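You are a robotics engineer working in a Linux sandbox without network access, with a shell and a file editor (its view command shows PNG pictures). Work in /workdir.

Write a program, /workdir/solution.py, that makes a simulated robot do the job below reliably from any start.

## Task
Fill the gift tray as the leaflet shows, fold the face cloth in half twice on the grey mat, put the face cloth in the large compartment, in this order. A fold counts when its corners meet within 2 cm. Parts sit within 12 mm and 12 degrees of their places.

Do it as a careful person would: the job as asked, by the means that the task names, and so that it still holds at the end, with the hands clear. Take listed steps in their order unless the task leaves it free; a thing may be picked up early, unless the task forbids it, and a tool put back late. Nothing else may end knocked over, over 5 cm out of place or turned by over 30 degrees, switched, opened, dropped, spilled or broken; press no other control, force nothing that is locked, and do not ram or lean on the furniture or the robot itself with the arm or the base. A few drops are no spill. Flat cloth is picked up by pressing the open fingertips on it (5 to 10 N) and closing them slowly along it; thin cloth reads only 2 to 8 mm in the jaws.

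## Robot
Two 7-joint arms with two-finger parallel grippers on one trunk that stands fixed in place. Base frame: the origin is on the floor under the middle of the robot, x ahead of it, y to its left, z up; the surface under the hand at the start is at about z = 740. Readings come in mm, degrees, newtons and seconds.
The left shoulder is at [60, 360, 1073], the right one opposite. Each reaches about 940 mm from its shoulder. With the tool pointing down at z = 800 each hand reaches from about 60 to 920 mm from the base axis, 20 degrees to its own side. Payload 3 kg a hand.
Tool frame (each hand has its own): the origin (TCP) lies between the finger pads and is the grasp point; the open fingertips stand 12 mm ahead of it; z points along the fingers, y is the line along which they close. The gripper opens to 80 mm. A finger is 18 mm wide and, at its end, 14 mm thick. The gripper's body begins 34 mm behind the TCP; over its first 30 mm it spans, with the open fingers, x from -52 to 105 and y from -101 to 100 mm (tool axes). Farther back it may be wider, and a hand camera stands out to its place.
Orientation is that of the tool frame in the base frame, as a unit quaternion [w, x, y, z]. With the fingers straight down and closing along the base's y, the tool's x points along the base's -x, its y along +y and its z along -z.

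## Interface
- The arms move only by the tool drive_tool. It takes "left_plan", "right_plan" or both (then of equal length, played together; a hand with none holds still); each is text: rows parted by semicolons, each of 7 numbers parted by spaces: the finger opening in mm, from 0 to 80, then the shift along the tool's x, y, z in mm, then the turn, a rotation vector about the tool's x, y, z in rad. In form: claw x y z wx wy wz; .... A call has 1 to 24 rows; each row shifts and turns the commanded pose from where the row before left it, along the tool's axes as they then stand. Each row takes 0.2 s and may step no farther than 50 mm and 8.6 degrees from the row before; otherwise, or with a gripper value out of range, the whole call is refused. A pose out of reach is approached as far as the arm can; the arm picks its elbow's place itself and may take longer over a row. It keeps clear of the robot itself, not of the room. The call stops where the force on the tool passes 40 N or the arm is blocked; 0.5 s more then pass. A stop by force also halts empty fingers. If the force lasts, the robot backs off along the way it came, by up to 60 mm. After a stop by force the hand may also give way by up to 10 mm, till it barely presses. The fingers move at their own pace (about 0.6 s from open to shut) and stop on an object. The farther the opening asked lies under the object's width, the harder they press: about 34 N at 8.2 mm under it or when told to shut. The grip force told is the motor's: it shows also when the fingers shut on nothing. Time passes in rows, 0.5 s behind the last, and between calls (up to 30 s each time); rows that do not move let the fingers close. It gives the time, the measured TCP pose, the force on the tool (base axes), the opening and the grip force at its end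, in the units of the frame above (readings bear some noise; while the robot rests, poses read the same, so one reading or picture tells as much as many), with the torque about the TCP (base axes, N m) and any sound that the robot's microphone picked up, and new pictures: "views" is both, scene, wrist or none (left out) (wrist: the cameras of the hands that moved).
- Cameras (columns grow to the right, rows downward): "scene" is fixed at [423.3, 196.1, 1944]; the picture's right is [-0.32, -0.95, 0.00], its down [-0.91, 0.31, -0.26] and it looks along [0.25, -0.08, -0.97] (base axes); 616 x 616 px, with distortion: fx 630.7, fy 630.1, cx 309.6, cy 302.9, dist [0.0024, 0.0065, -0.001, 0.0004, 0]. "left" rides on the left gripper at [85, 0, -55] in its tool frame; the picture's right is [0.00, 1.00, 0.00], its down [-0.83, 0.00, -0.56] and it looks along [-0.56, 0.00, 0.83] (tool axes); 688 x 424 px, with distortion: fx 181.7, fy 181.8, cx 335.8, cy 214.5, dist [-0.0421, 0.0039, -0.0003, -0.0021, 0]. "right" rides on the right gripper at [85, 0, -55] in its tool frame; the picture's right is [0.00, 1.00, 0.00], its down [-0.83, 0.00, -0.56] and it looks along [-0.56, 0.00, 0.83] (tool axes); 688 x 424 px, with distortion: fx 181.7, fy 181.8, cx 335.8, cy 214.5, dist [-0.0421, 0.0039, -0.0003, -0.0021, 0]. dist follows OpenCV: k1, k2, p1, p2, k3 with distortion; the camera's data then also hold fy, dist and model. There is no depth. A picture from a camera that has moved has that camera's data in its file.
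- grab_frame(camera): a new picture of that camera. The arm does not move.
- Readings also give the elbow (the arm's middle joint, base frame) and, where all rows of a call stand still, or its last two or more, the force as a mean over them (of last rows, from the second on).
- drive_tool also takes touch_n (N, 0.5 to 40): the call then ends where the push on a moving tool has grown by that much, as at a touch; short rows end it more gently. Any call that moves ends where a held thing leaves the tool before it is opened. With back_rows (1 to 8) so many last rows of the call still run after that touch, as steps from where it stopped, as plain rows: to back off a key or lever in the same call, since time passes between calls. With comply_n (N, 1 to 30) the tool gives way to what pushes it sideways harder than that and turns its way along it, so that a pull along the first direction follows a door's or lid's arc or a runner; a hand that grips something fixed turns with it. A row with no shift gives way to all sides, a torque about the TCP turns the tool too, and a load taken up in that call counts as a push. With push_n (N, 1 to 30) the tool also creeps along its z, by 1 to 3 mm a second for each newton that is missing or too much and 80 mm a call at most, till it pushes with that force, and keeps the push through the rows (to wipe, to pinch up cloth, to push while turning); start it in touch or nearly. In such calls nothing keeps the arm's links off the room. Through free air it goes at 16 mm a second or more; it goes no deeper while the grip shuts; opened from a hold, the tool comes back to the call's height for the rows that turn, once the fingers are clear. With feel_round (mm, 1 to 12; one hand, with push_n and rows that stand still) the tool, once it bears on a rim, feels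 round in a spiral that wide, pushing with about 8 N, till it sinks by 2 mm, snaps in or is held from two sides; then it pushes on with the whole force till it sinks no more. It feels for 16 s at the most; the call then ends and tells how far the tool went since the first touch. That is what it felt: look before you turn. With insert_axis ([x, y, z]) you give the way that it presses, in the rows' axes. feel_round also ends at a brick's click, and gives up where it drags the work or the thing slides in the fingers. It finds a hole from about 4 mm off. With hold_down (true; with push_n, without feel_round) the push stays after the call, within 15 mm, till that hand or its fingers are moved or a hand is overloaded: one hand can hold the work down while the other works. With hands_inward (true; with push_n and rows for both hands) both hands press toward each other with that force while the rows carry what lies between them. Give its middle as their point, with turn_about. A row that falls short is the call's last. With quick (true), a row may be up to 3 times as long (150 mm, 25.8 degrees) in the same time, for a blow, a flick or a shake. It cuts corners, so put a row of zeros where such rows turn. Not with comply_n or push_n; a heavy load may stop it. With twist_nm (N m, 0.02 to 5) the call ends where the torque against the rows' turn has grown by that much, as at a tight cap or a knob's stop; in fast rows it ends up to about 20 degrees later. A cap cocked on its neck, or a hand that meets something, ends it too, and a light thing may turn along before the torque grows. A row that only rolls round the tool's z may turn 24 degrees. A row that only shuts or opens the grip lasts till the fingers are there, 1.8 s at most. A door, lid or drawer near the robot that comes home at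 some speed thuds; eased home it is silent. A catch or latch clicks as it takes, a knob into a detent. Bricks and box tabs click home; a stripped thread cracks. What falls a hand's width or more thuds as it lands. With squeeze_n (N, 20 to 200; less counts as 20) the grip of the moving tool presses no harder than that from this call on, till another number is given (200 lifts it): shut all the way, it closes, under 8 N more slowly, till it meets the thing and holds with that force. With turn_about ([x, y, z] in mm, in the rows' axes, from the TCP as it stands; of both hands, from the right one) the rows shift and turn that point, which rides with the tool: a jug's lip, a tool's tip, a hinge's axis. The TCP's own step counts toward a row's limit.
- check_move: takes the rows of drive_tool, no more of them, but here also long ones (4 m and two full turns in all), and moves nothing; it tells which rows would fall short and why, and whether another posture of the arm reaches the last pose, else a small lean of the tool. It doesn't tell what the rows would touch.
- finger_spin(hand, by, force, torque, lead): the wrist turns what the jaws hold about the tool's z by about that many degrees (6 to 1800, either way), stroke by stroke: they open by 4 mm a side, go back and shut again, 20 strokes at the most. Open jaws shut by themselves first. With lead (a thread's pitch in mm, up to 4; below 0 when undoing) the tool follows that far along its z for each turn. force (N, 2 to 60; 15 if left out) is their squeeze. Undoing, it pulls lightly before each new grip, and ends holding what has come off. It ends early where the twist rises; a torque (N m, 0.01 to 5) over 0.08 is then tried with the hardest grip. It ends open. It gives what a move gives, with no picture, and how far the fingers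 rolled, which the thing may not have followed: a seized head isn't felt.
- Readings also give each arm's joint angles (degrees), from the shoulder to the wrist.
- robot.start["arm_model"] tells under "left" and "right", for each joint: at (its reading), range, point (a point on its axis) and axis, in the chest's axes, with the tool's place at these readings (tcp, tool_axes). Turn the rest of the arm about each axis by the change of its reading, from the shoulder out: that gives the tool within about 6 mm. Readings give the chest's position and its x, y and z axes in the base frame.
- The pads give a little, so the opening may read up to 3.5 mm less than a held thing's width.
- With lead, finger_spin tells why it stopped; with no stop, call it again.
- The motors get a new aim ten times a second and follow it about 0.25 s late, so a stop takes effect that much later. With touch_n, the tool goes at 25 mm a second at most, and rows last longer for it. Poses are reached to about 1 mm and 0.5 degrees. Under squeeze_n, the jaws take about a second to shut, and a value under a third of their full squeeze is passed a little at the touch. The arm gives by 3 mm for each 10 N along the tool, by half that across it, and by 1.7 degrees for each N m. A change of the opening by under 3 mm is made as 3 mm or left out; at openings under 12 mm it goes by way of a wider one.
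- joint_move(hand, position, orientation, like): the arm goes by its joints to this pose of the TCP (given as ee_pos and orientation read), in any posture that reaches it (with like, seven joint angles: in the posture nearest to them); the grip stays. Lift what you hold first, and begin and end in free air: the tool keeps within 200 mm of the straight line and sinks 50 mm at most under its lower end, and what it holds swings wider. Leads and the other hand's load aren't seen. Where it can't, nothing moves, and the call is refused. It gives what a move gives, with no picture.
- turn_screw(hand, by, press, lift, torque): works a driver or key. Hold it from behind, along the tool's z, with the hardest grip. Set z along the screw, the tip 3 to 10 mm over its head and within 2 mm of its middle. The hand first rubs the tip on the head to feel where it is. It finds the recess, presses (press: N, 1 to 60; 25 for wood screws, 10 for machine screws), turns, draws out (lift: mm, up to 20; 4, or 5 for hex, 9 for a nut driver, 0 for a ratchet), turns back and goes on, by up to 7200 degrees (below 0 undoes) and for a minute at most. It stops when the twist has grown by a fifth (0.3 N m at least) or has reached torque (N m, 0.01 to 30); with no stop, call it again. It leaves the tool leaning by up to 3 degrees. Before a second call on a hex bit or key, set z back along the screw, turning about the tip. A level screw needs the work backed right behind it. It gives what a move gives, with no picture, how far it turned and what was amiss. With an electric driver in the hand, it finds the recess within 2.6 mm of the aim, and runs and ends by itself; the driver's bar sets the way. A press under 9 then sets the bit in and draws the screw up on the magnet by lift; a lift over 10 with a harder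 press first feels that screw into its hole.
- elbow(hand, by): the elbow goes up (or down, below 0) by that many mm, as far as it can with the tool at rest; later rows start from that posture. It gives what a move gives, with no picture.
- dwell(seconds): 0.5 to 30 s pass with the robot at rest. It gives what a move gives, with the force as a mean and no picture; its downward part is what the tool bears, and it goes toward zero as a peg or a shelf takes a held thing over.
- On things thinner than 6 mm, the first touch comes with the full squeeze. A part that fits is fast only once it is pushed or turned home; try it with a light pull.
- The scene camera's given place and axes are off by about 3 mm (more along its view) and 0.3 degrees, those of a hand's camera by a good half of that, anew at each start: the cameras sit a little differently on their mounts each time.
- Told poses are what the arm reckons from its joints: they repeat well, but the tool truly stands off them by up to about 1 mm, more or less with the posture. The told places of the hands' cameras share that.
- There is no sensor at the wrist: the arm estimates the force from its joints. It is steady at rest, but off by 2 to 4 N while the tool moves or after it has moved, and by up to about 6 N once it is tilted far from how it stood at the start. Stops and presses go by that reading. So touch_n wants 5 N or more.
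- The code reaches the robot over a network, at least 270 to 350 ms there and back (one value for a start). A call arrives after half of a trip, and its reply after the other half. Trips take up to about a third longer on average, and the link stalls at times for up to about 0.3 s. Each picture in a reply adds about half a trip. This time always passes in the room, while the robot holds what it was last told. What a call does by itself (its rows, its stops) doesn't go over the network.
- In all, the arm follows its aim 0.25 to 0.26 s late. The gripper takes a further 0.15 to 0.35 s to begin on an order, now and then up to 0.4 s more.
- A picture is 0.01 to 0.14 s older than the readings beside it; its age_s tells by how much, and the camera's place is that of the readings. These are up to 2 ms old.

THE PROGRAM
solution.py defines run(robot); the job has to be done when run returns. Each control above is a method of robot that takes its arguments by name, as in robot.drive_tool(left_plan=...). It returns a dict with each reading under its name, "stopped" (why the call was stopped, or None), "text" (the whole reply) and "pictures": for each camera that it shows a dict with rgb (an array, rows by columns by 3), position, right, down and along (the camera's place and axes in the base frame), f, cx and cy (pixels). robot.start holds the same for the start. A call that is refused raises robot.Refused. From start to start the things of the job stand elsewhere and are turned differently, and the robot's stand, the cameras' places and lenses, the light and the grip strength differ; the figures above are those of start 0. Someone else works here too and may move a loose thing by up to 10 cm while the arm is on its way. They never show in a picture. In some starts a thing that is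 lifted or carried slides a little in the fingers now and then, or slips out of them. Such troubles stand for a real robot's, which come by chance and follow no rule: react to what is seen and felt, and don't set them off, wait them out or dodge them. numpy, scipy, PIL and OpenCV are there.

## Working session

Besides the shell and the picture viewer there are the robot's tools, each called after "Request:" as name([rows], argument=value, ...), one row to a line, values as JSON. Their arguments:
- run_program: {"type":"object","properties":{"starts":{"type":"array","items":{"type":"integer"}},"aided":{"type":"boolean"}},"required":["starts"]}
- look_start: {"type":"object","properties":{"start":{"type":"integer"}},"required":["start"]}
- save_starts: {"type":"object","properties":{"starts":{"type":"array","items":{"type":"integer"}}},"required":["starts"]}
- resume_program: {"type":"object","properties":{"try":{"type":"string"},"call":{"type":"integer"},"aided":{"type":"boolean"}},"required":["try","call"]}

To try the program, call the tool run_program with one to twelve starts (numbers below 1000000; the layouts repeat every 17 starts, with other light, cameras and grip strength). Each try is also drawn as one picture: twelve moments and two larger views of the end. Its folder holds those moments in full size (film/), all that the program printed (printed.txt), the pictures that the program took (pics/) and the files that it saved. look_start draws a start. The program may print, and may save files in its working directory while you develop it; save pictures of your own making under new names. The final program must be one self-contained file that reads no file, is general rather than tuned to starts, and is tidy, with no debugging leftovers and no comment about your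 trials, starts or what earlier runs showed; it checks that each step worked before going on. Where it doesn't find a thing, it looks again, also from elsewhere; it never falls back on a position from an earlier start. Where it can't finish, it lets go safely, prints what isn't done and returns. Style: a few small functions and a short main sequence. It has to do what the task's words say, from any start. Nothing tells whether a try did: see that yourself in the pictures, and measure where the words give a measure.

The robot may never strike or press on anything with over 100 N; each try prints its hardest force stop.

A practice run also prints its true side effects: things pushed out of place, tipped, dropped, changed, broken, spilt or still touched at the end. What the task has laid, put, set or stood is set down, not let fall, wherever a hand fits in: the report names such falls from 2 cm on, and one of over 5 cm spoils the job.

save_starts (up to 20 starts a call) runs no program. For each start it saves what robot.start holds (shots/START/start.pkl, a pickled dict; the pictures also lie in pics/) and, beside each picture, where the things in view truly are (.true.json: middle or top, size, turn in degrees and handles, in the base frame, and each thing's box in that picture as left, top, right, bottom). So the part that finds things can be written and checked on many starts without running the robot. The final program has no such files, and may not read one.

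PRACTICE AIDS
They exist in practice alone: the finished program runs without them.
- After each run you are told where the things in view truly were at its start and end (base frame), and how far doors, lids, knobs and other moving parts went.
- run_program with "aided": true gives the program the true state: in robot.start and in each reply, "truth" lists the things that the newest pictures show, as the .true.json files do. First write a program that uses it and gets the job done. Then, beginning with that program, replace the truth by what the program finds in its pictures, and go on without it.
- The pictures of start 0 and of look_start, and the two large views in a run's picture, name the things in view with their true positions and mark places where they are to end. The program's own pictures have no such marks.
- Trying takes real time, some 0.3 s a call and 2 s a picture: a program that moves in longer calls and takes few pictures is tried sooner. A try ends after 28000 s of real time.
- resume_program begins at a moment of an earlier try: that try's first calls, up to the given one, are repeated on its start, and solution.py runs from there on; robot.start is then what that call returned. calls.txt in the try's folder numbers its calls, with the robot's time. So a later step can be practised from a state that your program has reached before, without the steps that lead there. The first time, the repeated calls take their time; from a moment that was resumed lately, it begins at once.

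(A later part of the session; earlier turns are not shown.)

```bash
cd /workdir && cat src/c_parts.py
```

```text
def survey(bot, hand, round_=0):
    """Two views of this hand's side of the table, from other places in each round."""
    x, shift = ((560, 0), (660, 40), (500, -60))[round_ % 3]
    bot.park(*set(SIDE) - {hand})
    views = []
    for y in (330, 170):
        bot.travel({hand: (vec(x, SIDE[hand] * (y + shift), 1040), down(0, (5, 0)), 80)})
        views.append(bot.look(hand))
    return views


def close_views(bot, hand, target, round_=0, z=TRAVEL):
    """Two views from just above; the right hand's face each other, which cancels its camera's offset."""
    out = unit((target - shoulder(hand))[:2])
    yaws = heading(out) + vec((-50, 130) if hand == "right" else (35, -45)) + (0, 45, -35)[round_ % 3]
    bot.park(*set(SIDE) - {hand})
    views = []
    for yaw in sorted(yaws, key=lambda yaw: abs(yaw - angles(hand, bot.rot(hand))[0])):
        for lean in range(0, 60, 10):
            pos, rot = vec(target[:2] - out * (z - target[2]) * np.tan(np.radians(lean)), z), down(yaw, out * lean)
            if spare_reach(hand, pos, rot) > 15:
                break
        bot.travel({hand: (pos, rot, 80)})
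        views.append(bot.look(hand))
    return views


def find_fixture(bot, thing):
    """Pose of the mat or the tray, its x pointing away from the robot, and the views it was seen in."""
    for round_ in range(3):
        views = survey(bot, "right", round_)
        pose = locate(views, thing)
        if pose:
            return Pose(pose.pos, turn("z", wrap(yaw_of(pose), 180))), views
    raise Failed(f"the {thing.name} was not found")


def grid(xs, ys):
    return np.stack(np.meshgrid(xs, ys, indexing="ij"), -1)


def raised(points, z):
    return np.insert(np.asarray(points, float), 2, z, axis=-1)


def seat(tray, part):
    return Pose(placed(tray, part.seat), tray.rot * turn("z", 90))


def ring_shift(view, tray):
    """How far the balm's ring lies from where this pose of the tray has it; None if it is not seen."""
    steps = np.arange(-34, 34.1, 0.25)
    cells = grid(steps, steps)
    pixels = view.pixels(raised(seat(tray, BALM).pos[:2] + cells, TABLE + 22))
    image = cv2.remap(view.rgb[..., 1], np.float32(pixels), None, cv2.INTER_LINEAR)
    radius = norm(cells[48:-48, 48:-48])
    match = cv2.matchTemplate(image, np.float32((radius > 12.5) & (radius < 18.5)), cv2.TM_CCOEFF_NORMED,
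                              mask=np.uint8(radius < 22))
    match = np.nan_to_num(match, posinf=0)
    return vec(cells[88:-88, 88:-88].reshape(-1, 2)[match.argmax()], 0) if match.max() > 0.5 else None


def find_tray(bot):
    tray, views = find_fixture(bot, TRAY)
    shifts = [ring_shift(view, tray) for view in close_views(bot, "right", seat(tray, BALM).pos)]
    if all(shift is not None for shift in shifts):
        tray = Pose(tray.pos + np.mean(shifts, axis=0), tray.rot)
    return tray, views


# ---------------------------------------------------------------- gripping parts

TABLE_CELLS = grid(np.arange(400, 1050, 5), np.arange(-550, 700, 5)).reshape(-1, 2)


def fixtures(mat, tray):
    """Points on the leaflets that stand behind the mat and on the tray's walls."""
    x, y = (TABLE_CELLS - mat.pos[:2]).T
    leaflets = raised(TABLE_CELLS, TABLE + (x - 195) * 1.37)[(x > 195) & ((abs(y + 115) < 215) | (y > 470))]
    x, y, _ = tray.rot.inv().apply(raised(TABLE_CELLS, 0) - tray.pos).T
    walls = (abs(x) < 145) & (abs(y) < 98) & ((abs(x) > 138) | (abs(y) > 91) | (abs(x - 47) < 4))
    return np.r_[leaflets[::3], raised(TABLE_CELLS[walls], TABLE + TRAY.size[2])]


def obstacles(views, mat, tray, part, pose):
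    """Points on the fixtures and on all coloured things but the part."""
    points = [fixtures(mat, tray)]
    cells = TABLE_CELLS[outside(TABLE_CELLS, placed(pose, part.hull)[:, :2]) > 12]
    masks = [cv2.dilate(sum(map(view.mask, ("blue", "pink", "yellow", "green"))), None) for view in views]
    for z in TABLE + np.arange(8, 65, 7):
        votes = np.array([view.sample(mask, raised(cells, z)) for view, mask in zip(views, masks)])
        cells = cells[(np.sum(votes > 0, axis=0) > 1) & (np.sum(votes == 0, axis=0) == 0)]
        points.append(raised(cells, z))
    balm = part is not BALM and locate(views, BALM)
    return np.vstack(points + ([placed(balm, np.r_[BALM.hull, BALM.cap])] if balm else []))


def clearance(points, grip, opening):
    """Least distance of the fingers, the hand and its camera from these points and from the table."""
    gap = opening / 2
    boxes = np.array([[(-9, gap, -10), (9, gap + 15, 12)], [(-11, gap, -34), (11, gap + 27, -10)],
                      [(-30, 0, -110), (30, 101, -34)], [(-52, 0, -110), (102, 25, -40)],
                      [(-70, 0, -260), (70, 70, -110)]])
    local = grip.rot.inv().apply(points - grip.pos)
    local[:, 1] = abs(local[:, 1])
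    beyond = np.maximum(boxes[:, :1] - local, local - boxes[:, 1:]).max(axis=2)
    corners = np.array([corner for box in boxes[1:] for corner in product(*box.T)])
    return min(beyond.min(initial=99), placed(grip, corners)[:, 2].min() - TABLE + 8)


def grips(part, pose):
    """(cost, tool pose, width, opening) of the ways to take a part."""
    along = pose.rot.apply(UP if part is BALM else [1, 0, 0])
    standing = abs(along[2]) > 0.85
    across = heading(along) if part is BALM else heading(pose.rot.apply([0, 1, 0])) - 90
    yaws = range(0, 360, 15) if part is BALM and tilt(pose) < 5 else (across, across + 180)
    shifts = [12] if part is BALM else [np.sign(along[2]) * 26] if standing else (0, 14, -14, 28, -28)
    for yaw, lean, shift, (skew, room) in product(yaws, range(-50, 51, 10), shifts,
                                                  ((0, 22), (0, 12), (15, 22), (-15, 22))):
        grip = Pose(pose.pos + along * shift + UP * (0 if standing else 6), down(yaw + skew, towards(yaw + skew) * lean))
        yield abs(lean) / 10 + abs(shift) / 14 + (abs(skew) + 22 - room) / 2, grip, part.size[1], part.size[1] + room
    if part is BALM and not standing:
        for yaw in (across - 90, across + 90):
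            yield 10, Pose(pose.pos + UP * 6, down(yaw)), part.size[2], 80


def righted(hand, part, pose, grip, spot):
    """Cost and tool pose of standing the gripped part on the spot, or else of laying it with its top to the arm."""
    closing, top = grip.rot.apply([0, 1, 0]), pose.rot.apply(UP)
    swing = Rot.from_rotvec(closing * np.arctan2(np.cross(top, UP) @ closing, top[2]))
    swings = [(abs(yaw) / 30, turn("z", yaw) * swing) for yaw in (0, 60, -60, 120, -120, 180) if abs(closing @ top) < 0.5]
    for cost, swing in swings + [(18, turn("z", heading(shoulder(hand) - spot) - heading(top)))]:
        pos = spot + swing.apply(grip.pos - pose.pos) - UP * foot(part, Pose(0, swing * pose.rot))
        end = Pose(pos, swing * grip.rot)
        if norm(angles(hand, end.rot)[1:]) < 53 and spare_reach(hand, *end) > 10 and clearance(UP[None], end, 40) > 6:
            break
    return cost, end


def choose_grip(hand, part, pose, points, spot):
    """The grip with the most room around the hand: its pose, width and opening, and its pose at the spot."""
    points = points[norm((points - pose.pos)[:, :2]) < 220]
    scored = []
    for cost, grip, width, opening in grips(part, pose):
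        if spare_reach(hand, *grip) > 3:
            room = clearance(points, grip, opening)
            twist = angles(hand, grip.rot)[0] - heading(grip.pos - shoulder(hand)) + 20 * SIDE[hand]
            detour, end = righted(hand, part, pose, grip, spot)
            worth = 4 * min(room, 0) + min(room, 12) + min(room, 25) / 10 - cost - detour - (twist / 90) ** 2
            scored.append((worth, (grip, width, opening, end)))
    if not scored:
        raise Failed(f"the {part.name} is out of reach")
    return best(scored)[1]


def route(points, mat, part, pose, grip, goal, lifts):
    """Way points from the grip to above the goal, as low and as short as the things around allow."""
    def room(pos):
        near = points[norm((points - pos)[:, :2]) < 140] - pos + grip.pos
        beside = np.max(abs(pose.rot.inv().apply(near - pose.pos)) - part.size / 2, axis=1)
        return min(clearance(near, grip, part.size[1]), beside.min(initial=99))

    start, goal = grip.pos[:2], goal[:2]
    vias = mat.pos[:2] + grid(np.arange(-150, 151, 50), np.arange(-300, 301, 60)).reshape(-1, 2)
    vias = [(start + goal) / 2] + sorted(vias, key=lambda via: norm(via - start) + norm(via - goal))[:40]
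    for lift in lifts:
        for via in vias:
            way = raised([start, via, goal], grip.pos[2] + lift)
            enough = np.clip(room(way[0]) - 1, 2, 10)
            if all(room(pos) > enough for pos in np.linspace(way[:-1], way[1:], 14).reshape(-1, 3)):
                return way
    return raised([start, start - vec(60, 0), goal], TRAVEL)


def free_spot(points, mat):
    """A clear place on the mat that both arms reach."""
    spots = raised(mat.pos[:2] + grid(np.arange(-140, 60, 10), np.arange(-130, 131, 10)).reshape(-1, 2), MAT_TOP)
    reach = np.min([spare_reach(hand, spots, down()) for hand in SIDE], axis=0)
    room = cKDTree(points[:, :2]).query(spots[:, :2])[0]
    return spots[np.argmax(np.minimum(room, 100) + 3 * np.minimum(reach, 40) + 0.2 * spots[:, 0])]


def pick(bot, hand, part, pose, grip, opening, width):
    """Take the part, if it still lies where it was seen. Returns how much higher than planned it is held."""
    bot.travel({hand: (vec(grip.pos[:2], TRAVEL), grip.rot, opening)})
    if not any(overlap(blob, part, pose, 0) > (0.45 if part is BALM else 0.7) for blob in blobs(bot.look(hand), part)):
        raise Failed(f"the {part.name} has moved")
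    bot.move(hand, grip.pos + UP * 36, step=25)
    bot.move(hand, grip.pos, step=4, touch_n=8)
    if norm(bot.pos(hand) - grip.pos) > 9:
        raise Failed(f"the hand did not get to the {part.name}")
    bot.move(hand, opening=0, still=2)
    if not max(width - 6, 1) < bot.width(hand) < width + 5:
        raise Failed(f"the {part.name} is not in the fingers")
    return bot.pos(hand)[2] - grip.pos[2]


def carry(bot, hand, way, rot):
    bot.reach({hand: [(way[0],), (way[1],), (way[2], rot)]}, step=25)
    if bot.width(hand) < 1:
        raise Failed("the part slipped out of the fingers")


def set_down(bot, hand, pos, gap):
    """Lower what is held, slowly over the last gap, until it bears. Returns the height left."""
    if bot.pos(hand)[2] > pos[2] + gap + 10:
        bot.move(hand, pos + UP * gap, step=15)
    bot.move(hand, pos - UP * 4, step=2.5, touch_n=6)
    return bot.pos(hand)[2] - pos[2]


def let_go(bot, hand, room=14):
    bot.move(hand, opening=min(80, max(bot.width(hand) + room, bot.grip[hand])), still=1)
    bot.move(hand, vec(bot.pos(hand)[:2], max(bot.pos(hand)[2], TRAVEL)), step=25)


def free_hands(bot):
    """Put down whatever is still held and raise the hands."""
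    for hand in SIDE:
        if bot.grip[hand] == 0 and bot.width(hand) > 1:
            bot.move(hand, vec(bot.pos(hand)[:2], TABLE + 18), step=5, touch_n=6)
        if bot.grip[hand] == 0 or bot.pos(hand)[2] < TRAVEL - 10:
            let_go(bot, hand)


def bring_to_mat(bot, hand, part, pose, points, mat):
    """Stand the part upright where the right hand can take it."""
    spot = free_spot(points, mat)
    grip, width, opening, end = choose_grip(hand, part, pose, points, spot)
    way = route(points, mat, part, pose, grip, end.pos, (14, 40, 78) if tilt(pose) < 10 else (60, 90))
    pick(bot, hand, part, pose, grip, opening, width)
    carry(bot, hand, way, end.rot)
    set_down(bot, hand, end.pos, 20)
    let_go(bot, hand)
    return spot


# ---------------------------------------------------------------- filling the tray

def hold(part, pose, aside=0):
    """The tool's pose for putting a part in: no finger fits beside the dish, so it goes by an end wall."""
    if part is DISH:
        return Pose(placed(pose, vec(46 + aside, 0, 9.5)), pose.rot * down(-90))
    return Pose(placed(pose, vec(0, 0, 10)), pose.rot * down())


def hang(view, part, pose):
    """How far the held part has slid down from this pose."""
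    score, seen = best(fit([blob], part, pose, [2]) for blob in blobs(view, part))
    return pose.pos[2] - seen.pos[2] if score > 0.6 else 0


def insert(bot, part, tray, higher):
    """Lower the held part into its seat; False if the tray has moved or the part does not go in."""
    hand, goal = "right", seat(tray, part)
    end, view = hold(part, goal), bot.look(hand)
    shift = ring_shift(view, tray)
    if shift is None or norm(shift) > 8:
        return False
    target = end.pos + UP * higher
    target += UP * hang(view, part, Pose(goal.pos + bot.pos(hand) - target, goal.rot))
    bot.reach({hand: [(vec(target[:2], bot.pos(hand)[2]), end.rot)]}, step=15)
    if set_down(bot, hand, target, 24) > 2.5:
        bot.move(hand, push_n=10, feel_round=4, still=8)
    return bot.pos(hand)[2] < target[2] + (9 if part is BALM else 18)


def put_in_tray(bot, part, pose, points, mat, tray, attempt):
    hand, goal = "right", seat(tray, part)
    pose = Pose(pose.pos, turn("z", 90 if part is BALM else wrap(yaw_of(pose) - 120, 180) + 120))
    opening, width = (20, 4) if part is DISH else (part.size[1] + 22, part.size[1])
    grip, end = hold(part, pose, (4, 6, 7.5)[attempt % 3]), hold(part, goal)
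    way = route(points, mat, part, pose, grip, placed(end, vec(-30 * (part is not SOAP), 0, 0)), (56, 78))
    higher = pick(bot, hand, part, pose, grip, opening, width)
    carry(bot, hand, way, end.rot)
    if not insert(bot, part, tray, higher):
        bot.reach({hand: [(vec(bot.pos(hand)[:2], way[2][2]),)]}, step=15)
        carry(bot, hand, way[::-1], grip.rot)
        raise Failed(f"the {part.name} did not go in")
    let_go(bot, hand, 10)
    return goal.pos


def seated(part, pose, tray):
    goal = seat(tray, part)
    turned = 0 if part is BALM else abs(wrap(yaw_of(pose) - yaw_of(goal), 180))
    return norm(pose.pos - goal.pos) < 8 and turned < 7 and tilt(pose) < 10


def balm_in_ring(views, tray):
    """The ring hides too much of the balm to locate it, but its body shows in the hole from all sides."""
    axis = seat(tray, BALM).pos - np.outer(range(10, 24), UP)
    return all(np.mean(view.sample(view.mask("yellow"), axis)) > 0.6 for view in views)


def floor_under(pos, part, mat, tray):
    goal = seat(tray, part).pos
    if norm((pos - goal)[:2]) < 20:
        return goal[2] - part.size[2] / 2
    for base, thing, z in ((tray, TRAY, TABLE + 6), (mat, MAT, MAT_TOP)):
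        if outside(pos[None, :2], placed(base, thing.hull)[:, :2]) < 0:
            return z
    return TABLE


def search(bot, part, attempt):
    for hand, round_ in product(SIDE, range(3)):
        views = survey(bot, hand, attempt + round_)
        pose = locate(views, part)
        if pose:
            return pose.pos, views
    raise Failed(f"the {part.name} was not found")


def fill(bot, part, mat):
    """Bring one part to its place in the tray, by way of the mat, as no one arm reaches both."""
    tray = near = None
    for attempt in range(9):
        try:
            if near is None:
                tray, right_views = find_tray(bot)
                near, views = search(bot, part, attempt)
            hand = "right" if spare_reach("right", near, down()) > 25 and near[1] < mat.pos[1] + 150 else "left"
            close = close_views(bot, hand, near, attempt // 2)
            pose = locate(close, part, near, floor_under(near, part, mat, tray))
            if balm_in_ring(close, tray) if part is BALM else pose and seated(part, pose, tray):
                return
            if not pose:
                raise Failed(f"the {part.name} is not where it was expected")
            points = obstacles(close + (right_views if hand == "right" else views), mat, tray, part, pose)
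            room = np.min(norm((points - pose.pos)[:, :2]))
            if hand == "right" and tilt(pose) < 5 and foot(part, pose) < TABLE + 5 and room > 55:
                near = put_in_tray(bot, part, pose, points, mat, tray, attempt)
            else:
                near = bring_to_mat(bot, hand, part, pose, points, mat)
        except Failed as reason:
            print(f"Looking again: {reason}")
            free_hands(bot)
            near = None
    raise Failed(f"the {part.name} is not in its place")
```

```bash
cd /workdir && cat src/b_find.py dev/m_cloth.py dev/m_parts.py dev/hook.py dev/lg dev/tm.py dev/off.py
```

```text
# ---------------------------------------------------------------- finding rigid things

def prism(length, width, radius, heights):
    """Points on the edges of a box with rounded upright corners."""
    arcs = [(np.sign(d) * (vec(length, width) / 2 - radius) + radius * d)
            for d in map(towards, np.arange(11.25, 360, 22.5))]
    return np.array([vec(p, z) for p in arcs for z in heights])


# hull: the coloured body; cap: a white piece that may hide some of it; seat: its place in the tray.
Thing = namedtuple("Thing", "name colour size hull cap seat", defaults=(None, None))
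MAT = Thing("grey mat", "grey", vec(370, 380, 2), prism(370, 380, 0, [1]))
TRAY = Thing("gift tray", "brown", vec(288, 194, 28), prism(288, 194, 0, [-14, 14]))
DISH = Thing("soap dish", "blue", vec(96, 58, 24), np.r_[prism(96, 58, 7, [12]), prism(93, 55, 7, [-11])],
             seat=vec(94, 20.5, 4))
SOAP = Thing("gift soap", "pink", vec(72, 42, 24),
             np.r_[prism(72, 42, 4, [-9, 9]), prism(67, 37, 2, [-12, 12])], seat=vec(94, 20.5, 20))
BALM = Thing("lip balm", "yellow", vec(21, 21, 60), prism(20, 20, 10, [-30, 8]),
             cap=prism(21, 21, 10.5, [8, 30]), seat=vec(94, -65.5, 22))


def tilt(pose):
    return np.degrees(np.arccos(np.clip(pose.rot.apply(UP)[2], -1, 1)))


def yaw_of(pose):
    return heading(pose.rot.apply([1, 0, 0]))


def placed(pose, points):
    return pose.pos + pose.rot.apply(points)


def foot(thing, pose):
    return placed(pose, thing.hull)[:, 2].min()


def outside(points, corners):
    """Distance of points from the convex hull of corners, below zero within it."""
    hull = corners[cv2.convexHull(np.float32(corners), returnPoints=False)[:, 0]]
    edges = np.roll(hull, -1, axis=0) - hull
    hull, edges = hull[norm(edges) > 1e-3], edges[norm(edges) > 1e-3]
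    normals = edges[:, ::-1] * [1, -1] / norm(edges)[:, None]
    return np.max(points @ normals.T - np.sum(hull * normals, axis=1), axis=1)


def off_silhouette(view, thing, pose, pixels):
    """Distance of pixels from the coloured silhouette that the thing has in this pose."""
    gap = outside(pixels, view.pixels(placed(pose, thing.hull)))
    if thing.cap is not None and pose.rot.inv().apply(view.eye - pose.pos)[2] > thing.cap[:, 2].min():
        gap = np.maximum(gap, -outside(pixels, view.pixels(placed(pose, thing.cap))))
    return gap


Blob = namedtuple("Blob", "view middle outline filled")


def contours(mask):
    return cv2.findContours(np.uint8(mask), cv2.RETR_EXTERNAL, cv2.CHAIN_APPROX_NONE)[0]


def blobs(view, thing):
    """Patches of the thing's colour and size within reach; its deeper tone parts it from like neighbours."""
    found, mask = [], view.mask(thing.colour)
    for saturation in (0, 0.73):
        for contour in contours(mask & (view.hsv[..., 1] > saturation)):
            outline, z = contour[:, 0].astype(float), TABLE + thing.size.min() / 2
            middle, sides, _ = cv2.minAreaRect(np.float32(view.ground(outline, z)[:, :2]))
            outline = outline[view.inside(outline)]
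            fits = min(sides) > 0.35 * min(thing.size[:2]) and max(sides) < 1.3 * norm(thing.size) + 20
            if fits and len(outline) > 12 and 380 < middle[0] < 1000 and abs(middle[1]) < 650:
                filled = cv2.drawContours(np.zeros_like(mask), [contour], 0, 1, -1)
                found.append(Blob(view, vec(middle, z), outline[::1 + len(outline) // 90], filled))
                mask = mask & ~filled
    return found


def overlap(blob, thing, pose, blur):
    """How well a blob and the silhouette, grown by blur, cover each other, from 0 to 1."""
    corners = np.r_[blob.outline, blob.view.pixels(placed(pose, thing.hull))]
    axes = np.linspace(corners.min(0) - 1, corners.max(0) + 1, 40).round().T
    pixels = np.stack(np.meshgrid(*axes), -1).reshape(-1, 2)
    pixels = pixels[blob.view.inside(pixels)].astype(int)
    model = off_silhouette(blob.view, thing, pose, pixels) < blur
    seen = blob.filled[pixels[:, 1], pixels[:, 0]] > 0
    return np.sum(model & seen) / max(np.sum(model | seen), 1)


def fit(group, thing, guess, free):
    """Score and pose near guess that explain the blobs; free picks from x, y, z and the turns."""
    def pose_of(values):
        change = np.zeros(6)
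        change[free] = values[:-1]
        return Pose(guess.pos + change[:3], Rot.from_rotvec(change[3:], degrees=True) * guess.rot)

    def errors(values):
        pose, blur = pose_of(values), values[-1]
        gaps = [off_silhouette(b.view, thing, pose, b.outline) + 0.5 - blur for b in group]
        return vec(*gaps, blur + blur ** 3 / 4, 0.01 * values, [min(0, foot(thing, pose) - TABLE)] * 40)

    values = np.zeros(len(free) + 1)
    for loss in ("soft_l1", "cauchy"):
        values = least_squares(errors, values, loss=loss, x_scale=10, ftol=1e-3, max_nfev=20).x
    pose, blur = pose_of(values), np.clip(values[-1], -1.5, 1.5)
    rests = -4 < foot(thing, pose) - TABLE < 65
    return rests * np.mean([overlap(blob, thing, pose, blur) for blob in group]), pose


def best(scored):
    return max(scored, key=lambda pair: pair[0], default=(-np.inf, None))


def explain(group, thing, floor):
    """Score and pose of the thing, upright on the floor unless another pose fits clearly better."""
    middle = np.mean([blob.middle for blob in group], axis=0)
    stand = vec(middle[:2], floor + thing.size[2] / 2)
    score, pose = best(fit(group, thing, Pose(stand, turn("z", yaw)), [0, 1, 5]) for yaw in (0, 60, -60))
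    if thing.seat is not None and len(group) > 1:
        fallen = [Pose(middle, turn("xz", [90, yaw])) for yaw in range(0, 360, 72) if score < 0.85]
        other = best(fit(group, thing, guess, list(range(6))) for guess in [pose] + fallen)
        if thing is not BALM and tilt(other[1]) > 90:
            other = other[0], Pose(other[1].pos, other[1].rot * turn("x", 180))
        differs = tilt(other[1]) > 6 or other[1].pos[2] > stand[2] + 3
        if differs and 1 - other[0] < 0.7 * (1 - score) - 0.02:
            return other
    return score, pose


def locate(views, thing, near=None, floor=TABLE):
    """The pose of the thing that best explains the views, or None."""
    seen = [blobs(view, thing) for view in views]
    tried, results = [], []
    for seed in sum(seen, []):
        if near is not None and norm((seed.middle - near)[:2]) > 130:
            continue
        if all(norm(seed.middle - other) > 20 for other in tried):
            tried.append(seed.middle)
            group = [min(found, key=lambda b: norm(b.middle - seed.middle)) for found in seen if found]
            group = [blob for blob in group if norm(blob.middle - seed.middle) < 70]
            score, pose = explain(group, thing, floor)
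            results.append((score - 0.2 * (1 - len(group) / len(views)), pose))
    score, pose = best(results)
    return pose if score > 0.6 else None


def gaps(tag):
    C = np.array(TRUTH["face cloth"]["own_corners"])[:, :2]
    print(tag, sorted(int(norm(C[i] - C[j])) for i in range(4) for j in range(i)), TRUTH["face cloth"]["top_z"])

def run(robot):
    bot = Bot(robot)
    mat, views = find_fixture(bot, MAT)
    tray = locate(views, TRAY); tray = Pose(tray.pos, turn("z", wrap(yaw_of(tray), 180)))
    middle = vec(mat.pos[0] - 45, mat.pos[1] * 0.6)
    points = np.vstack([fixtures(mat, tray), placed(seat(tray, SOAP), SOAP.hull), placed(seat(tray, BALM), BALM.cap)])
    corners = flatten(bot, middle, points)
    first_fold(bot, corners)
    outline, _ = cloth_outline(cloth_views(bot, middle - vec(67, 0)), middle, MAT_TOP + 8)
    corners = oblong(outline); gaps("FOLD1"); print("  ", corners.tolist(), misfit(outline, 135, CLOTH))
    second_fold(bot, corners)
    outline, _ = cloth_outline(cloth_views(bot, middle - vec(67, 67)), middle, MAT_TOP + 12)
    corners = oblong(outline); gaps("FOLD2"); print("  ", corners.tolist(), misfit(outline, 135, 135))
    stow(bot, corners, tray)
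    comp = placed(tray, vec(-47, 0, 0))
    outline, _ = cloth_outline(close_views(bot, "right", comp, 0, 960), comp[:2], MAT_TOP + 16)
    gaps("STOWED"); print("  ", (oblong(outline) - comp[:2]).round().tolist(), misfit(outline, 135, 135))
def run(robot):
    bot = Bot(robot)
    mat, _ = find_fixture(bot, MAT)
    for part in (DISH, SOAP, BALM):
        fill(bot, part, mat)
    for hand, other in (("right", "left"), ("left", "right")):
        bot.park(other)
        bot.travel({hand: (vec(mat.pos[0] + 30, mat.pos[1] + SIDE[hand] * 70, 960), down(0, (-5, 0)), 80)})
        bot.look(hand)

# ---------------- dev hook
import time as _time, pickle as _pickle
_T0 = _time.time(); TRUTH = {}; _LAST = {}; BOT = []
np.set_printoptions(precision=1, suppress=True, linewidth=250)
def _note(s):
    for x in s.get("truth") or []:
        TRUTH[x["name"].replace(" stick", "")] = x
    out = []
    for n in ("soap dish", "gift soap", "lip balm", "gift tray"):
        if n in TRUTH:
            t = TRUTH[n]; v = (t["centre"], t["yaw"], t["tilt"])
            if _LAST.get(n) != v: out.append("%s %s" % (n, str(v).replace(".0", "")))
            _LAST[n] = v
    t = TRUTH.get("face cloth")
    if t and "own_corners" in t:
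        v = np.array(t["own_corners"]).astype(int)
        if "c" not in _LAST or abs(v - _LAST["c"]).max() > 2:
            out.append("cloth %s %s %s" % (str(v.tolist()).replace(" ", ""), t["lies_open"], t["top_z"])); _LAST["c"] = v
    return " ".join(out)
class _Spy:
    def __init__(s, r):
        s.r = r; s.start = r.start; s.Refused = r.Refused; s.n = 0; print(_note(r.start))
    def grab_frame(s, **k):
        x = s.r.grab_frame(**k); s.n += 1; print(" #%d look %s %s" % (s.n, k["camera"], _note(x))); return x
    def __getattr__(s, name):
        def call(**k):
            x = getattr(s.r, name)(**k); s.n += 1
            hs = [h for h in SIDE if h + "_plan" in k or k.get("hand") == h]
            if "left_ee_pos" in x:
                print(" #%d t%.0f r%.0f" % (s.n, x["clock"], _time.time() - _T0), *["%s%s a%s F%s w%.1f" % (h[0], vec(x[h + "_ee_pos"]), angles(h, Rot.from_quat(np.roll(x[h + "_orientation"], -1))).round().astype(int), vec(x[h + "_contact_force"]).round().astype(int), x[h + "_grip_width"]) for h in hs], (x["stopped"] or "")[:400 if "limit" in (x["stopped"] or "") else 90].replace("the force on the tool changed by as much as was asked; the", "touch"), _note(x))
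            return x
        return call
def _wrap(name, show):
    if name in globals():
        f = globals()[name]
        def g(*a, **k):
            t = _time.process_time(); r = f(*a, **k); print("  >", name, show(r, *a), "(%.1fs)" % (_time.process_time() - t)); return r
        globals()[name] = g
def _loc(p, views, th, *a):
    t = TRUTH.get(th.name)
    if p is None: return th.name + " None"
    return "%s %s yaw %.0f tilt %.0f" % (th.name, p.pos, yaw_of(p), tilt(p)) + (" ERR %s %.1f" % (p.pos - t.get("centre", t.get("top")), wrap(yaw_of(p) - t["yaw"], 90)) if t else "")
_wrap("locate", _loc)
#_wrap("explain", lambda r, g, *a: "%.2f n%d" % (r[0], len(g)))
_wrap("choose_grip", lambda r, h, part, pose, pts, spot: "%s %s op %s clear %.0f end %s %s" % (r[0].pos, angles(h, r[0].rot), r[2], clearance(pts, r[0], r[2]), r[3].pos, angles(h, r[3].rot)))
_run = run
def run(robot):
    import contextlib, traceback
    with open("log.txt", "w", buffering=1) as f, contextlib.redirect_stdout(f):
        try: _run(_Spy(robot))
        except Exception: print("CRASH", traceback.format_exc()[-600:])
    print("".join(l[:130].rstrip() + "\n" for l in open("log.txt") if l[0].isupper()) + "REAL %.0f" % (_time.time() - _T0))
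_wrap("ring_shift", lambda r, v, tray: "%s ERR %s" % (r, tray.pos + r - TRUTH["gift tray"]["centre"] if TRUTH and r is not None else ""))
_wrap("route", lambda r, *a: str(r.round().tolist()))
_wrap("hang", lambda r, *a: "%.1f" % r)
_wrap("set_down", lambda r, *a: "%.1f" % r)
_VIEWS = []; _NTOP = [0]
_look = Bot.look
def _lk(self, hand):
    v = _look(self, hand); _VIEWS.append(v); del _VIEWS[:-4]; return v
Bot.look = _lk
def _outl(r, _VIEWS, middle, *a):
    st = np.arange(240, -240, -1.5); pts = raised(middle + grid(st, st), 746)
    ims = [cv2.remap((np.clip(v.rgb * .9, 0, 1) * 255).astype(np.uint8), np.float32(v.pixels(pts)), None, cv2.INTER_CUBIC) for v in _VIEWS]
    im = ims[-1].copy(); im[:, :160] = ims[-2][:, :160]
    px = lambda p: (int((240 - (p[1] - middle[1])) / 1.5), int((240 - (p[0] - middle[0])) / 1.5))
    for p in r[0][::2]: cv2.circle(im, px(p), 0, (255, 255, 255))
    for c in find_corners(*r)[:6]:
        cv2.line(im, px(c.pos), px(c.pos + 20 * c.inward), (255, 255, 0)); cv2.putText(im, "%.1f" % c.flaw, px(c.pos - 25 * c.inward + vec(-5, 15)), 0, 0.35, (255, 255, 0))
    t = TRUTH.get("face cloth")
    for p in (t or {}).get("own_corners", []): cv2.circle(im, px(p), 3, (255, 0, 0), 1)
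    _NTOP[0] += 1
    cv2.imwrite("top%02d.png" % _NTOP[0], im[..., ::-1])
    _pickle.dump((r, middle, t, [(v.eye, v.matrix, np.float16(v.rgb)) for v in _VIEWS]), open("top%02d.pkl" % _NTOP[0], "wb"))
    return "top%02d rect %s" % (_NTOP[0], vec(*cv2.minAreaRect(np.float32(r[0]))))
_wrap("cloth_outline", _outl)
_wrap("choose_bites", lambda r, *a: str(r))
#!/bin/sh
grep -v " look [a-z]* *$" /workdir/runs/$1/log.txt | sed 's/np.float64//g; s/array//g; s/  */ /g; s/\[ /[/g; s/stopped in row/STOP/; s/the force on the tool changed by as much as was asked; the[ a-z]\{0,2\}/touch/; s/ t[0-9]* r[0-9]* / /; s/; the commanded pose is now the[ a-z]*\( [gslc]\)/\1/' | cut -c1-${2:-230}
import sys,glob; sys.path.insert(0,'/workdir/dev')
from util import *
run=sys.argv[1]; cols=int(sys.argv[2]); scale=float(sys.argv[3]); ims=[]
for s in sys.argv[4:]:
    s,_,rng=s.partition(':')
    fs=sorted(glob.glob(f'/workdir/runs/{run}_start{s}/top*.png'))
    if rng: fs=eval('fs[%s]'%rng)
    for f in fs:
        im=np.array(Image.open(f).convert('RGB')); cv2.putText(im,s+' '+f[-6:-4],(5,15),0,0.5,(255,0,255)); ims.append(im)
montage(ims,cols,'/tmp/a.png',scale)
import sys,time,glob; sys.path.insert(0,'/workdir/dev')
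from util import load, json, montage, loadpic
exec(''.join(open(f).read() for f in sorted(glob.glob('/workdir/src/*.py'))))
np.set_printoptions(precision=1,suppress=True,linewidth=200)
def rundir(run): return glob.glob('/workdir/runs/%s'%run)[0]
def white(pic):
    band = cv2.blur(pic["rgb"], (5, 5))[100:CLEAR_ROWS].reshape(-1, 3)
    return np.mean(band[band.min(1) >= np.percentile(band.min(1), 70)], axis=0)
def view(run,n):
    f=glob.glob(rundir(run)+'/pics/%03d_[lr]*.png'%n)[0]; cam=f.split('_')[-1]
    first=sorted(glob.glob(rundir(run)+'/pics/*_'+cam))[1]
    return View(loadpic(f),white(loadpic(first)))
def show(v): return (np.clip(v.rgb*.65,0,1)*255).astype(np.uint8)
import re
def viewc(run,call):
    d=rundir(run)
    looks=[int(re.match(r' #(\d+) look',l).group(1)) for l in open(d+'/log.txt') if re.match(r' #(\d+) look',l)]
    pics=sorted((int(f.split('/')[-1].split('_')[0]) for f in glob.glob(d+'/pics/*.png') if not f.split('/')[-1].startswith('000')))
    return view(run,pics[looks.index(call)])
def loadtop(f):
    r,middle,t,vs=load(f); views=[]
    for eye,m,rgb in vs:
        v=View.__new__(View); v.eye,v.matrix,v.rgb=eye,m,np.float32(rgb); v.hsv=cv2.cvtColor(v.rgb,cv2.COLOR_RGB2HSV); views.append(v)
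    return r,middle,t,views
```

```bash
cd /workdir && dev/lg 021_start6 330 | tail -22; echo; dev/lg 021_start0 260 | tail -42; python3 dev/tm.py 021 6 0.9 0:-3: 4:-3: 9:-3: 15:-3: 16:-3: 6:-2:
```

```text
FOLD1 [3, 4, 265, 266, 269, 270] 761.0
 [[484.54609153115985, -181.29557436298563], [614.5460915311598, -175.29557436298563], [611.5460915311598, 90.70442563701437], [478.54609153115985, 88.70442563701437]] 6.368691675151155
 #68 r[520. -330. 1019.5] a[0 0 0] F[-1 1 2] w79.6 
 #69 l[528.8 74.1 787.5] a[1 0 -9] F[1 0 1] w44.6 
 #70 l[528.8 74.8 759.7] a[1 0 -9] F[-1 0 2] w44.6 STOP 8 (left hand): touch c 
 #71 l[528.9 74.6 759.5] a[1 0 -9] F[-2 3 7] w45.0 
 #72 l[530.4 55.2 759.7] a[2 0 -9] F[-1 5 7] w7.2 cloth [[493,70,775],[494,74,758],[487,-184,745],[487,-178,753]] 0.48 775.0
 #73 l[531.9 -149. 781. ] a[1 0 10] F[0 2 2] w5.8 cloth [[487,-138,788],[501,-135,789],[487,-184,745],[487,-178,753]] 0.26 794.0
 #74 l[531.6 -148.6 790. ] a[1 0 10] F[1 0 2] w60.1 cloth [[484,-181,777],[481,-169,769],[487,-184,745],[487,-178,753]] 0.26 800.0
 #75 l[531.8 -148.8 790.2] a[1 0 10] F[1 0 2] w60.1 r[519.8 -329.6 1019.6] a[0 0 0] F[0 1 0] w79.6 
CRASH ^^^^^^^^^^^^^^^^^^^^^^^^^^^^^^^^^^^^^^^^^^^^^^^^^^
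 for hand, side in SIDE.items()})
 ^^^^^^^^^^^^^^^^^^^^^^^^^^^^^^^^
 File "solution.py", line 181, in travel
 self.reach({hand: [(over(self.pos(hand)),), (over(pos), *rest), (pos,)]
 ~~~~~~~~~~^^^^^^^^^^^^^^^^^^^^^^^^^^^^^^^^^^^^^^^^^^^^^^^^^^^^^^^^^^^^^
 for hand, (pos, *rest) in goals.items()})
 ^^^^^^^^^^^^^^^^^^^^^^^^^^^^^^^^^^^^^^^^^
 File "solution.py", line 175, in reach
 raise Failed(stopped or "a place was out of reach")
<run_path>.Failed: a place was out of reach


 #48 l[764.7 171.2 763.1] a[-90 0 0] F[0 -1 1] w4.0 r[763.3 -63.4 762. ] a[90 0 0] F[2 1 1] w4.3 cloth [[763,186,752],[524,178,745],[532,-90,746],[762,-78,753]] 0.91 766.0
 #49 l[765.1 171. 807. ] a[-90 0 0] F[0 1 0] w69.5 r[762.3 -64. 805.6] a[90 0 0] F[2 0 -1] w70.6 cloth [[789,185,756],[524,179,745],[531,-90,746],[793,-77,755]] 0.99 756.0
 #50 l[747.8 164.4 1011.5] a[-90 0 -10] F[0 -1 0] w77.8 r[748.4 -55.9 1012. ] a[90 0 10] F[1 0 -1] w79.9 
 #53 l[569.1 163.1 1009.9] a[-90 0 -10] F[-1 -2 1] w77.8 r[567.8 -57.1 1009.8] a[90 0 10] F[1 1 -1] w79.9 
 > cloth_outline top04 rect [657.2 49. 275.7 272.1 1.9] (0.2s)
 flat? 0.9874206394480787 10.996205039072137 [[526.8711555925804, -89.15942269205951], [792.1511555925804, -77.15942269205951], [789.4311555925804, 185.8405773079405], [524.1511555925804, 179.8405773079405]]
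 #56 l[774.1 170.3 786.6] a[-89 -5 0] F[-1 -1 0] w43.6 r[776.4 -60. 786.3] a[91 -5 0] F[0 1 1] w43.2 
 #57 l[775.5 169.6 759.2] a[-89 -5 0] F[-1 -2 1] w43.6 r[777.3 -61.3 758.8] a[91 -5 0] F[0 1 0] w43.2 
 #58 l[775.1 169.1 757.5] a[-89 -5 0] F[-2 -2 7] w43.2 r[777.8 -61.3 757.1] a[91 -5 0] F[-2 0 7] w42.5 
 #59 l[756.9 167.1 758.8] a[-89 -5 0] F[1 -2 8] w3.2 r[759.3 -61.5 756.6] a[91 -5 0] F[6 2 6] w5.4 cloth [[757,182,760],[524,179,745],[531,-90,746],[761,-77,758]] 0.92 769.0
 #60 l[550.6 165.4 766. ] a[-89 9 0] F[1 -2 0] w3.2 r[552.6 -71.8 767.2] a[90 10 0] F[1 3 2] w5.0 cloth [[550,181,768],[524,179,745],[532,-90,746],[554,-87,769]] 0.49 777.0
 #61 l[550. 166. 810.9] a[-89 10 0] F[0 -2 1] w60.1 r[553. -71.9 812.1] a[91 10 0] F[0 1 1] w60.1 cloth [[523,173,751],[524,179,745],[531,-90,746],[528,-88,752]] 0.49 763.0
 #62 l[501.4 163.7 1010.6] a[-90 0 -10] F[0 -2 0] w79.9 r[501.7 -55.7 1010. ] a[90 0 10] F[0 -1 0] w79.9 
 #65 l[681.5 164.5 1008.5] a[-90 0 -10] F[0 -1 0] w79.9 r[681.5 -56.8 1009.2] a[90 0 10] F[1 1 1] w79.9 
 > cloth_outline top05 rect [588.7 44.8 274. 135. 90. ] (0.2s)
FOLD1 [3, 6, 261, 263, 267, 269] 763.0
 [[525.1511555925804, -90.15942269205951], [651.1511555925804, -85.15942269205951], [654.1511555925804, 180.8405773079405], [523.1511555925804, 178.8405773079405]] 4.489829697118111
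 #68 r[520.7 -330.8 1020.1] a[0 0 0] F[0 0 1] w79.9 
 #69 l[573.1 164.3 787.3] a[1 0 -9] F[-1 0 0] w45.0 
 #70 l[573.1 163.5 760. ] a[0 0 -9] F[-1 -2 1] w45.0 
 #71 l[573.2 163.5 759.9] a[1 0 -9] F[-3 -1 5] w45.0 
 #72 l[574. 144.5 759.1] a[1 0 -9] F[-1 5 6] w9.4 cloth [[537,161,777],[546,170,752],[532,-90,746],[528,-88,753]] 0.46 777.0
 #73 l[572.9 -59.5 779.1] a[0 0 10] F[0 0 -1] w7.9 cloth [[529,-66,790],[539,-42,789],[532,-90,746],[528,-88,754]] 0.25 807.0
 #74 l[573.1 -58.5 823.1] a[0 0 10] F[-1 0 0] w60.5 cloth [[525,-94,763],[523,-82,770],[532,-90,746],[527,-88,751]] 0.27 784.0
 #75 l[501.4 96.5 1010.9] a[-90 0 -10] F[-1 -1 0] w78.5 r[501.2 -121.8 1009.2] a[90 0 10] F[1 1 -1] w79.9 
 #78 l[681.2 97.4 1009.7] a[-90 0 -10] F[2 -1 2] w78.5 r[681.7 -124.7 1010.3] a[90 0 10] F[0 0 -1] w79.9 
 > cloth_outline top06 rect [588.7 -24.7 143. 139. 90. ] (0.3s)
FOLD2 [5, 6, 7, 8, 12, 12] 784.0
 [[522.5911555925804, -94.15942269205951], [654.1511555925804, -92.15942269205951], [656.1511555925804, 43.840577307940485], [521.1511555925804, 44.840577307940485]] 5.734382609438256
 #81 l[519.3 329.8 1020.3] a[0 0 0] F[0 0 0] w78.5 
 #82 r[575. -68.2 787.8] a[1 0 11] F[0 0 2] w69.8 
 #83 r[574.1 -68.3 762.2] a[1 0 11] F[1 2 2] w69.8 STOP 8 (right hand): touch 
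 #84 r[574.4 -68.2 761.5] a[1 0 11] F[1 1 9] w69.8 
 #85 r[576.3 -39.7 768. ] a[1 0 11] F[5 -4 9] w10.8 cloth [[536,-74,794],[535,-48,807],[544,-53,757],[553,-66,767]] 0.22 807.0
 #86 r[610.5 -246.9 776.2] a[0 -1 15] F[3 2 1] w10.8 cloth [[568,-283,795],[569,-259,814],[577,-258,759],[585,-272,773]] 0.22 814.0
 #87 r[609.3 -247.1 819.1] a[0 0 15] F[1 0 0] w70.2 cloth [[570,-303,754],[563,-293,768],[573,-277,749],[571,-293,749]] 0.27 782.0
 #88 r[628. -223.9 961.2] a[-37 0 0] F[1 1 1] w78.1 
 #90 r[628.9 -224.3 961.4] a[123 0 0] F[1 1 1] w78.1 
 #91 r[628.9 -224.7 961.4] a[144 0 0] F[0 1 0] w78.1 
 > cloth_outline top07 rect [620. -223.9 135.7 149.8 6.6] (0.1s)
STOWED [8, 10, 12, 16, 18, 26] 781.0
 [[-67.0, -78.0], [64.0, -58.0], [51.0, 78.0], [-79.0, 67.0]] 10.593676974091508
```

View /tmp/a.png

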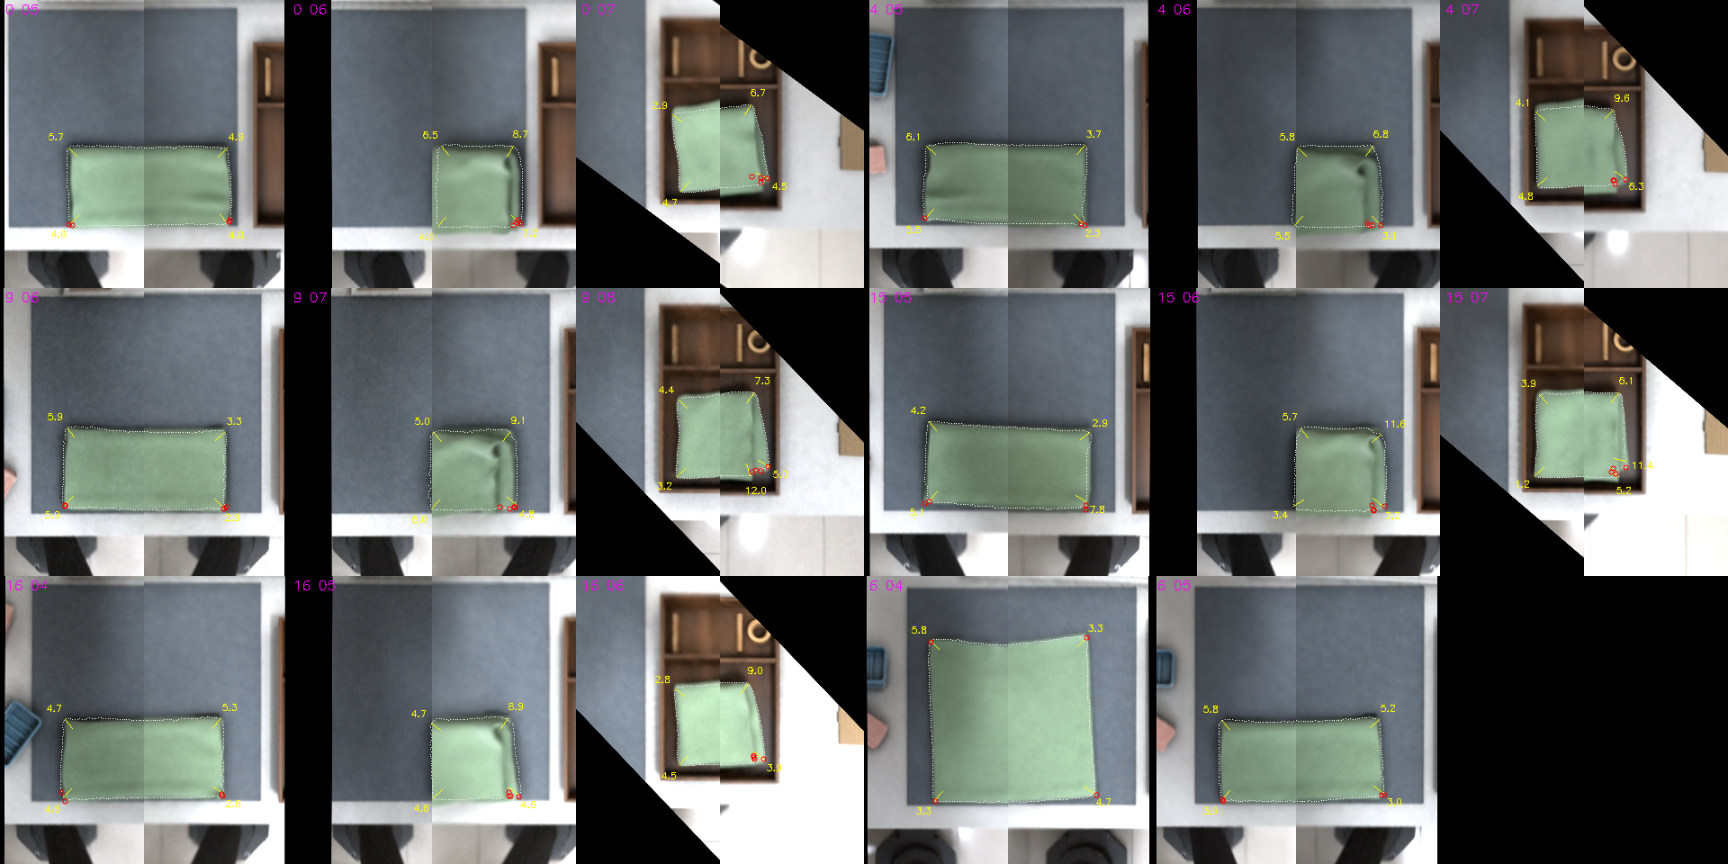

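```bash
cd /workdir && for s in 4 9 15 16; do echo == $s; dev/lg 021_start$s 260 | grep -A40 FOLD1 | grep -E "cloth \[|FOLD|STOW|^ \[\[" | sed -E 's/([0-9]+\.[0-9])[0-9]+/\1/g'; done
```

```text
== 4
FOLD1 [1, 7, 260, 260, 267, 267] 767.0
 [[527.3, -131.4], [657.3, -137.4], [658.8, 128.5], [535.3, 132.5]] 7.1
 #71 l[584.9 115.2 759.2] a[-2 0 -9] F[-1 0 4] w44.8 STOP 8 (left hand): touch c cloth [[535,131,745],[533,131,755],[527,-129,759],[524,-136,745]] 0.5 768.0
 #73 l[585.2 95.5 757.9] a[-1 0 -9] F[-2 6 7] w8.0 cloth [[547,119,748],[545,123,758],[527,-127,759],[524,-136,745]] 0.4 770.0
 #74 l[576.9 -101.3 780.1] a[-2 0 10] F[-3 1 3] w7.2 cloth [[531,-83,772],[527,-86,786],[527,-127,760],[524,-136,745]] 0.2 802.0
 #75 l[576.8 -101. 824.1] a[-2 0 10] F[0 0 2] w59.7 cloth [[524,-129,768],[524,-149,759],[526,-127,753],[524,-136,745]] 0.2 791.0
FOLD2 [2, 7, 9, 13, 20, 22] 791.0
 [[524.3, -149.4], [655.3, -140.7], [655.8, -9.4], [522.3, -1.4]] 8.6
 #86 r[577.2 -94.1 764.9] a[0 0 11] F[1 -6 8] w13.3 cloth [[528,-106,790],[548,-135,772],[538,-123,762],[545,-129,745]] 0.2 803.0
 #87 r[617.9 -347.3 775.3] a[1 -1 15] F[0 2 2] w12.5 cloth [[566,-361,796],[585,-387,778],[574,-372,766],[578,-372,751]] 0.2 811.0
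 #88 r[617.3 -347.8 820.8] a[1 0 15] F[0 2 0] w70.3 cloth [[564,-377,769],[572,-395,750],[570,-374,754],[570,-375,749]] 0.2 786.0
STOWED [1, 6, 6, 19, 20, 21] 785.0
 [[-66.0, -68.0], [58.0, -51.0], [57.0, 80.0], [-72.0, 78.0]] 11.5
== 9
FOLD1 [2, 4, 264, 265, 268, 269] 757.0
 [[480.6, -137.9], [609.6, -141.9], [615.6, 125.0], [482.6, 129.0]] 7.8
 #86 l[532.6 92.7 760.4] a[0 0 -9] F[0 4 6] w5.6 cloth [[501,115,763],[481,-136,752],[482,-143,745],[498,117,745]] 0.4 769.0
 #87 l[530.5 -106.7 779.8] a[-1 0 10] F[-3 1 2] w5.2 cloth [[486,-98,778],[481,-136,753],[482,-143,745],[495,-85,781]] 0.2 811.0
 #88 l[531. -105.8 824.4] a[-1 0 10] F[-2 0 -1] w59.6 cloth [[483,-145,760],[480,-136,752],[482,-143,745],[483,-119,770]] 0.2 791.0
FOLD2 [2, 7, 9, 17, 24, 26] 791.0
 [[481.6, -145.9], [610.6, -142.5], [608.9, -3.9], [479.6, -3.9]] 6.6
 #99 r[534.9 -88.7 765.2] a[1 0 11] F[1 -3 10] w12.3 cloth [[498,-119,790],[501,-122,770],[509,-120,756],[501,-69,801]] 0.2 801.0
 #100 r[561.6 -349.4 775. ] a[0 0 15] F[1 2 1] w11.8 cloth [[522,-379,795],[521,-380,775],[527,-375,758],[523,-331,810]] 0.2 810.0
 #101 r[561. -349.4 819.5] a[0 0 15] F[0 0 -1] w69.9 cloth [[517,-406,759],[510,-393,754],[511,-385,749],[508,-379,774]] 0.2 787.0
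STOWED [6, 8, 14, 14, 21, 28] 787.0
 [[-62.0, -80.0], [66.0, -63.0], [57.0, 71.0], [-76.0, 72.0]] 10.7
== 15
FOLD1 [7, 7, 261, 262, 268, 269] 760.0
 [[480.1, -106.9], [607.1, -113.9], [622.1, 157.0], [490.1, 157.0]] 7.5
 #73 l[540.6 120.2 758.7] a[-2 0 -9] F[4 2 7] w8.6 cloth [[506,147,762],[507,153,745],[477,-106,747],[484,-104,752]] 0.4 768.0
 #74 l[529.9 -77.5 779.7] a[-2 0 10] F[1 0 0] w7.8 cloth [[485,-65,785],[485,-53,768],[477,-106,747],[484,-104,752]] 0.2 802.0
 #75 l[530. -77.9 824.6] a[-2 0 10] F[0 0 -2] w59.8 cloth [[482,-124,758],[475,-107,768],[477,-106,746],[484,-104,751]] 0.2 785.0
FOLD2 [2, 7, 9, 18, 18, 20] 785.0
 [[477.8, -122.9], [605.6, -123.9], [613.6, 19.5], [477.8, 26.0]] 9.9
 #86 r[530.9 -69. 763.7] a[0 0 11] F[0 -6 6] w13.5 cloth [[507,-104,766],[481,-86,787],[488,-97,753],[494,-92,757]] 0.2 794.0
 #87 r[558.7 -297.5 778.9] a[0 0 15] F[0 0 1] w12.2 cloth [[529,-330,777],[504,-306,801],[511,-316,756],[520,-317,764]] 0.2 807.0
 #88 r[559.1 -297.4 823.3] a[0 0 15] F[0 1 -1] w69.9 cloth [[515,-346,753],[504,-329,771],[508,-321,749],[514,-324,753]] 0.2 788.0
STOWED [6, 8, 11, 20, 22, 25] 789.0
 [[-74.0, -62.0], [65.0, -63.0], [63.0, 78.0], [-74.0, 80.0]] 10.5
== 16
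FOLD1 [3, 16, 261, 263, 267, 269] 762.0
 [[483.0, -138.0], [612.0, -138.0], [610.0, 126.9], [478.0, 130.1]] 5.5
 #59 l[530.3 96.1 758.7] a[2 0 -9] F[2 8 6] w8.8 cloth [[498,112,748],[492,122,761],[485,-134,762],[483,-139,745]] 0.4 773.0
 #60 l[530.3 -106.2 778.4] a[1 0 10] F[1 1 0] w7.8 cloth [[494,-94,775],[482,-96,787],[486,-134,763],[483,-139,745]] 0.2 801.0
 #61 l[531.1 -106.1 823.8] a[1 -1 10] F[2 0 -3] w59.6 cloth [[488,-136,767],[481,-152,760],[482,-135,754],[483,-139,745]] 0.2 786.0
FOLD2 [4, 5, 6, 13, 17, 17] 787.0
 [[481.0, -153.0], [613.0, -141.0], [609.0, -6.0], [477.0, -9.0]] 8.0
 #72 r[533.3 -95.3 767. ] a[1 0 11] F[0 -4 9] w11.3 cloth [[492,-93,799],[504,-131,784],[497,-125,770],[503,-126,758]] 0.2 802.0
 #73 r[561.5 -349.6 776.9] a[0 -1 15] F[-1 0 0] w11.3 cloth [[519,-348,807],[527,-384,792],[521,-377,771],[526,-377,760]] 0.2 807.0
 #74 r[562.7 -350.4 821.6] a[0 -1 15] F[-1 -1 0] w69.9 cloth [[517,-383,772],[512,-399,759],[512,-384,756],[514,-383,749]] 0.2 795.0
STOWED [2, 3, 5, 15, 16, 16] 795.0
 [[-69.0, -72.0], [61.0, -53.0], [54.0, 75.0], [-74.0, 70.0]] 9.4
```

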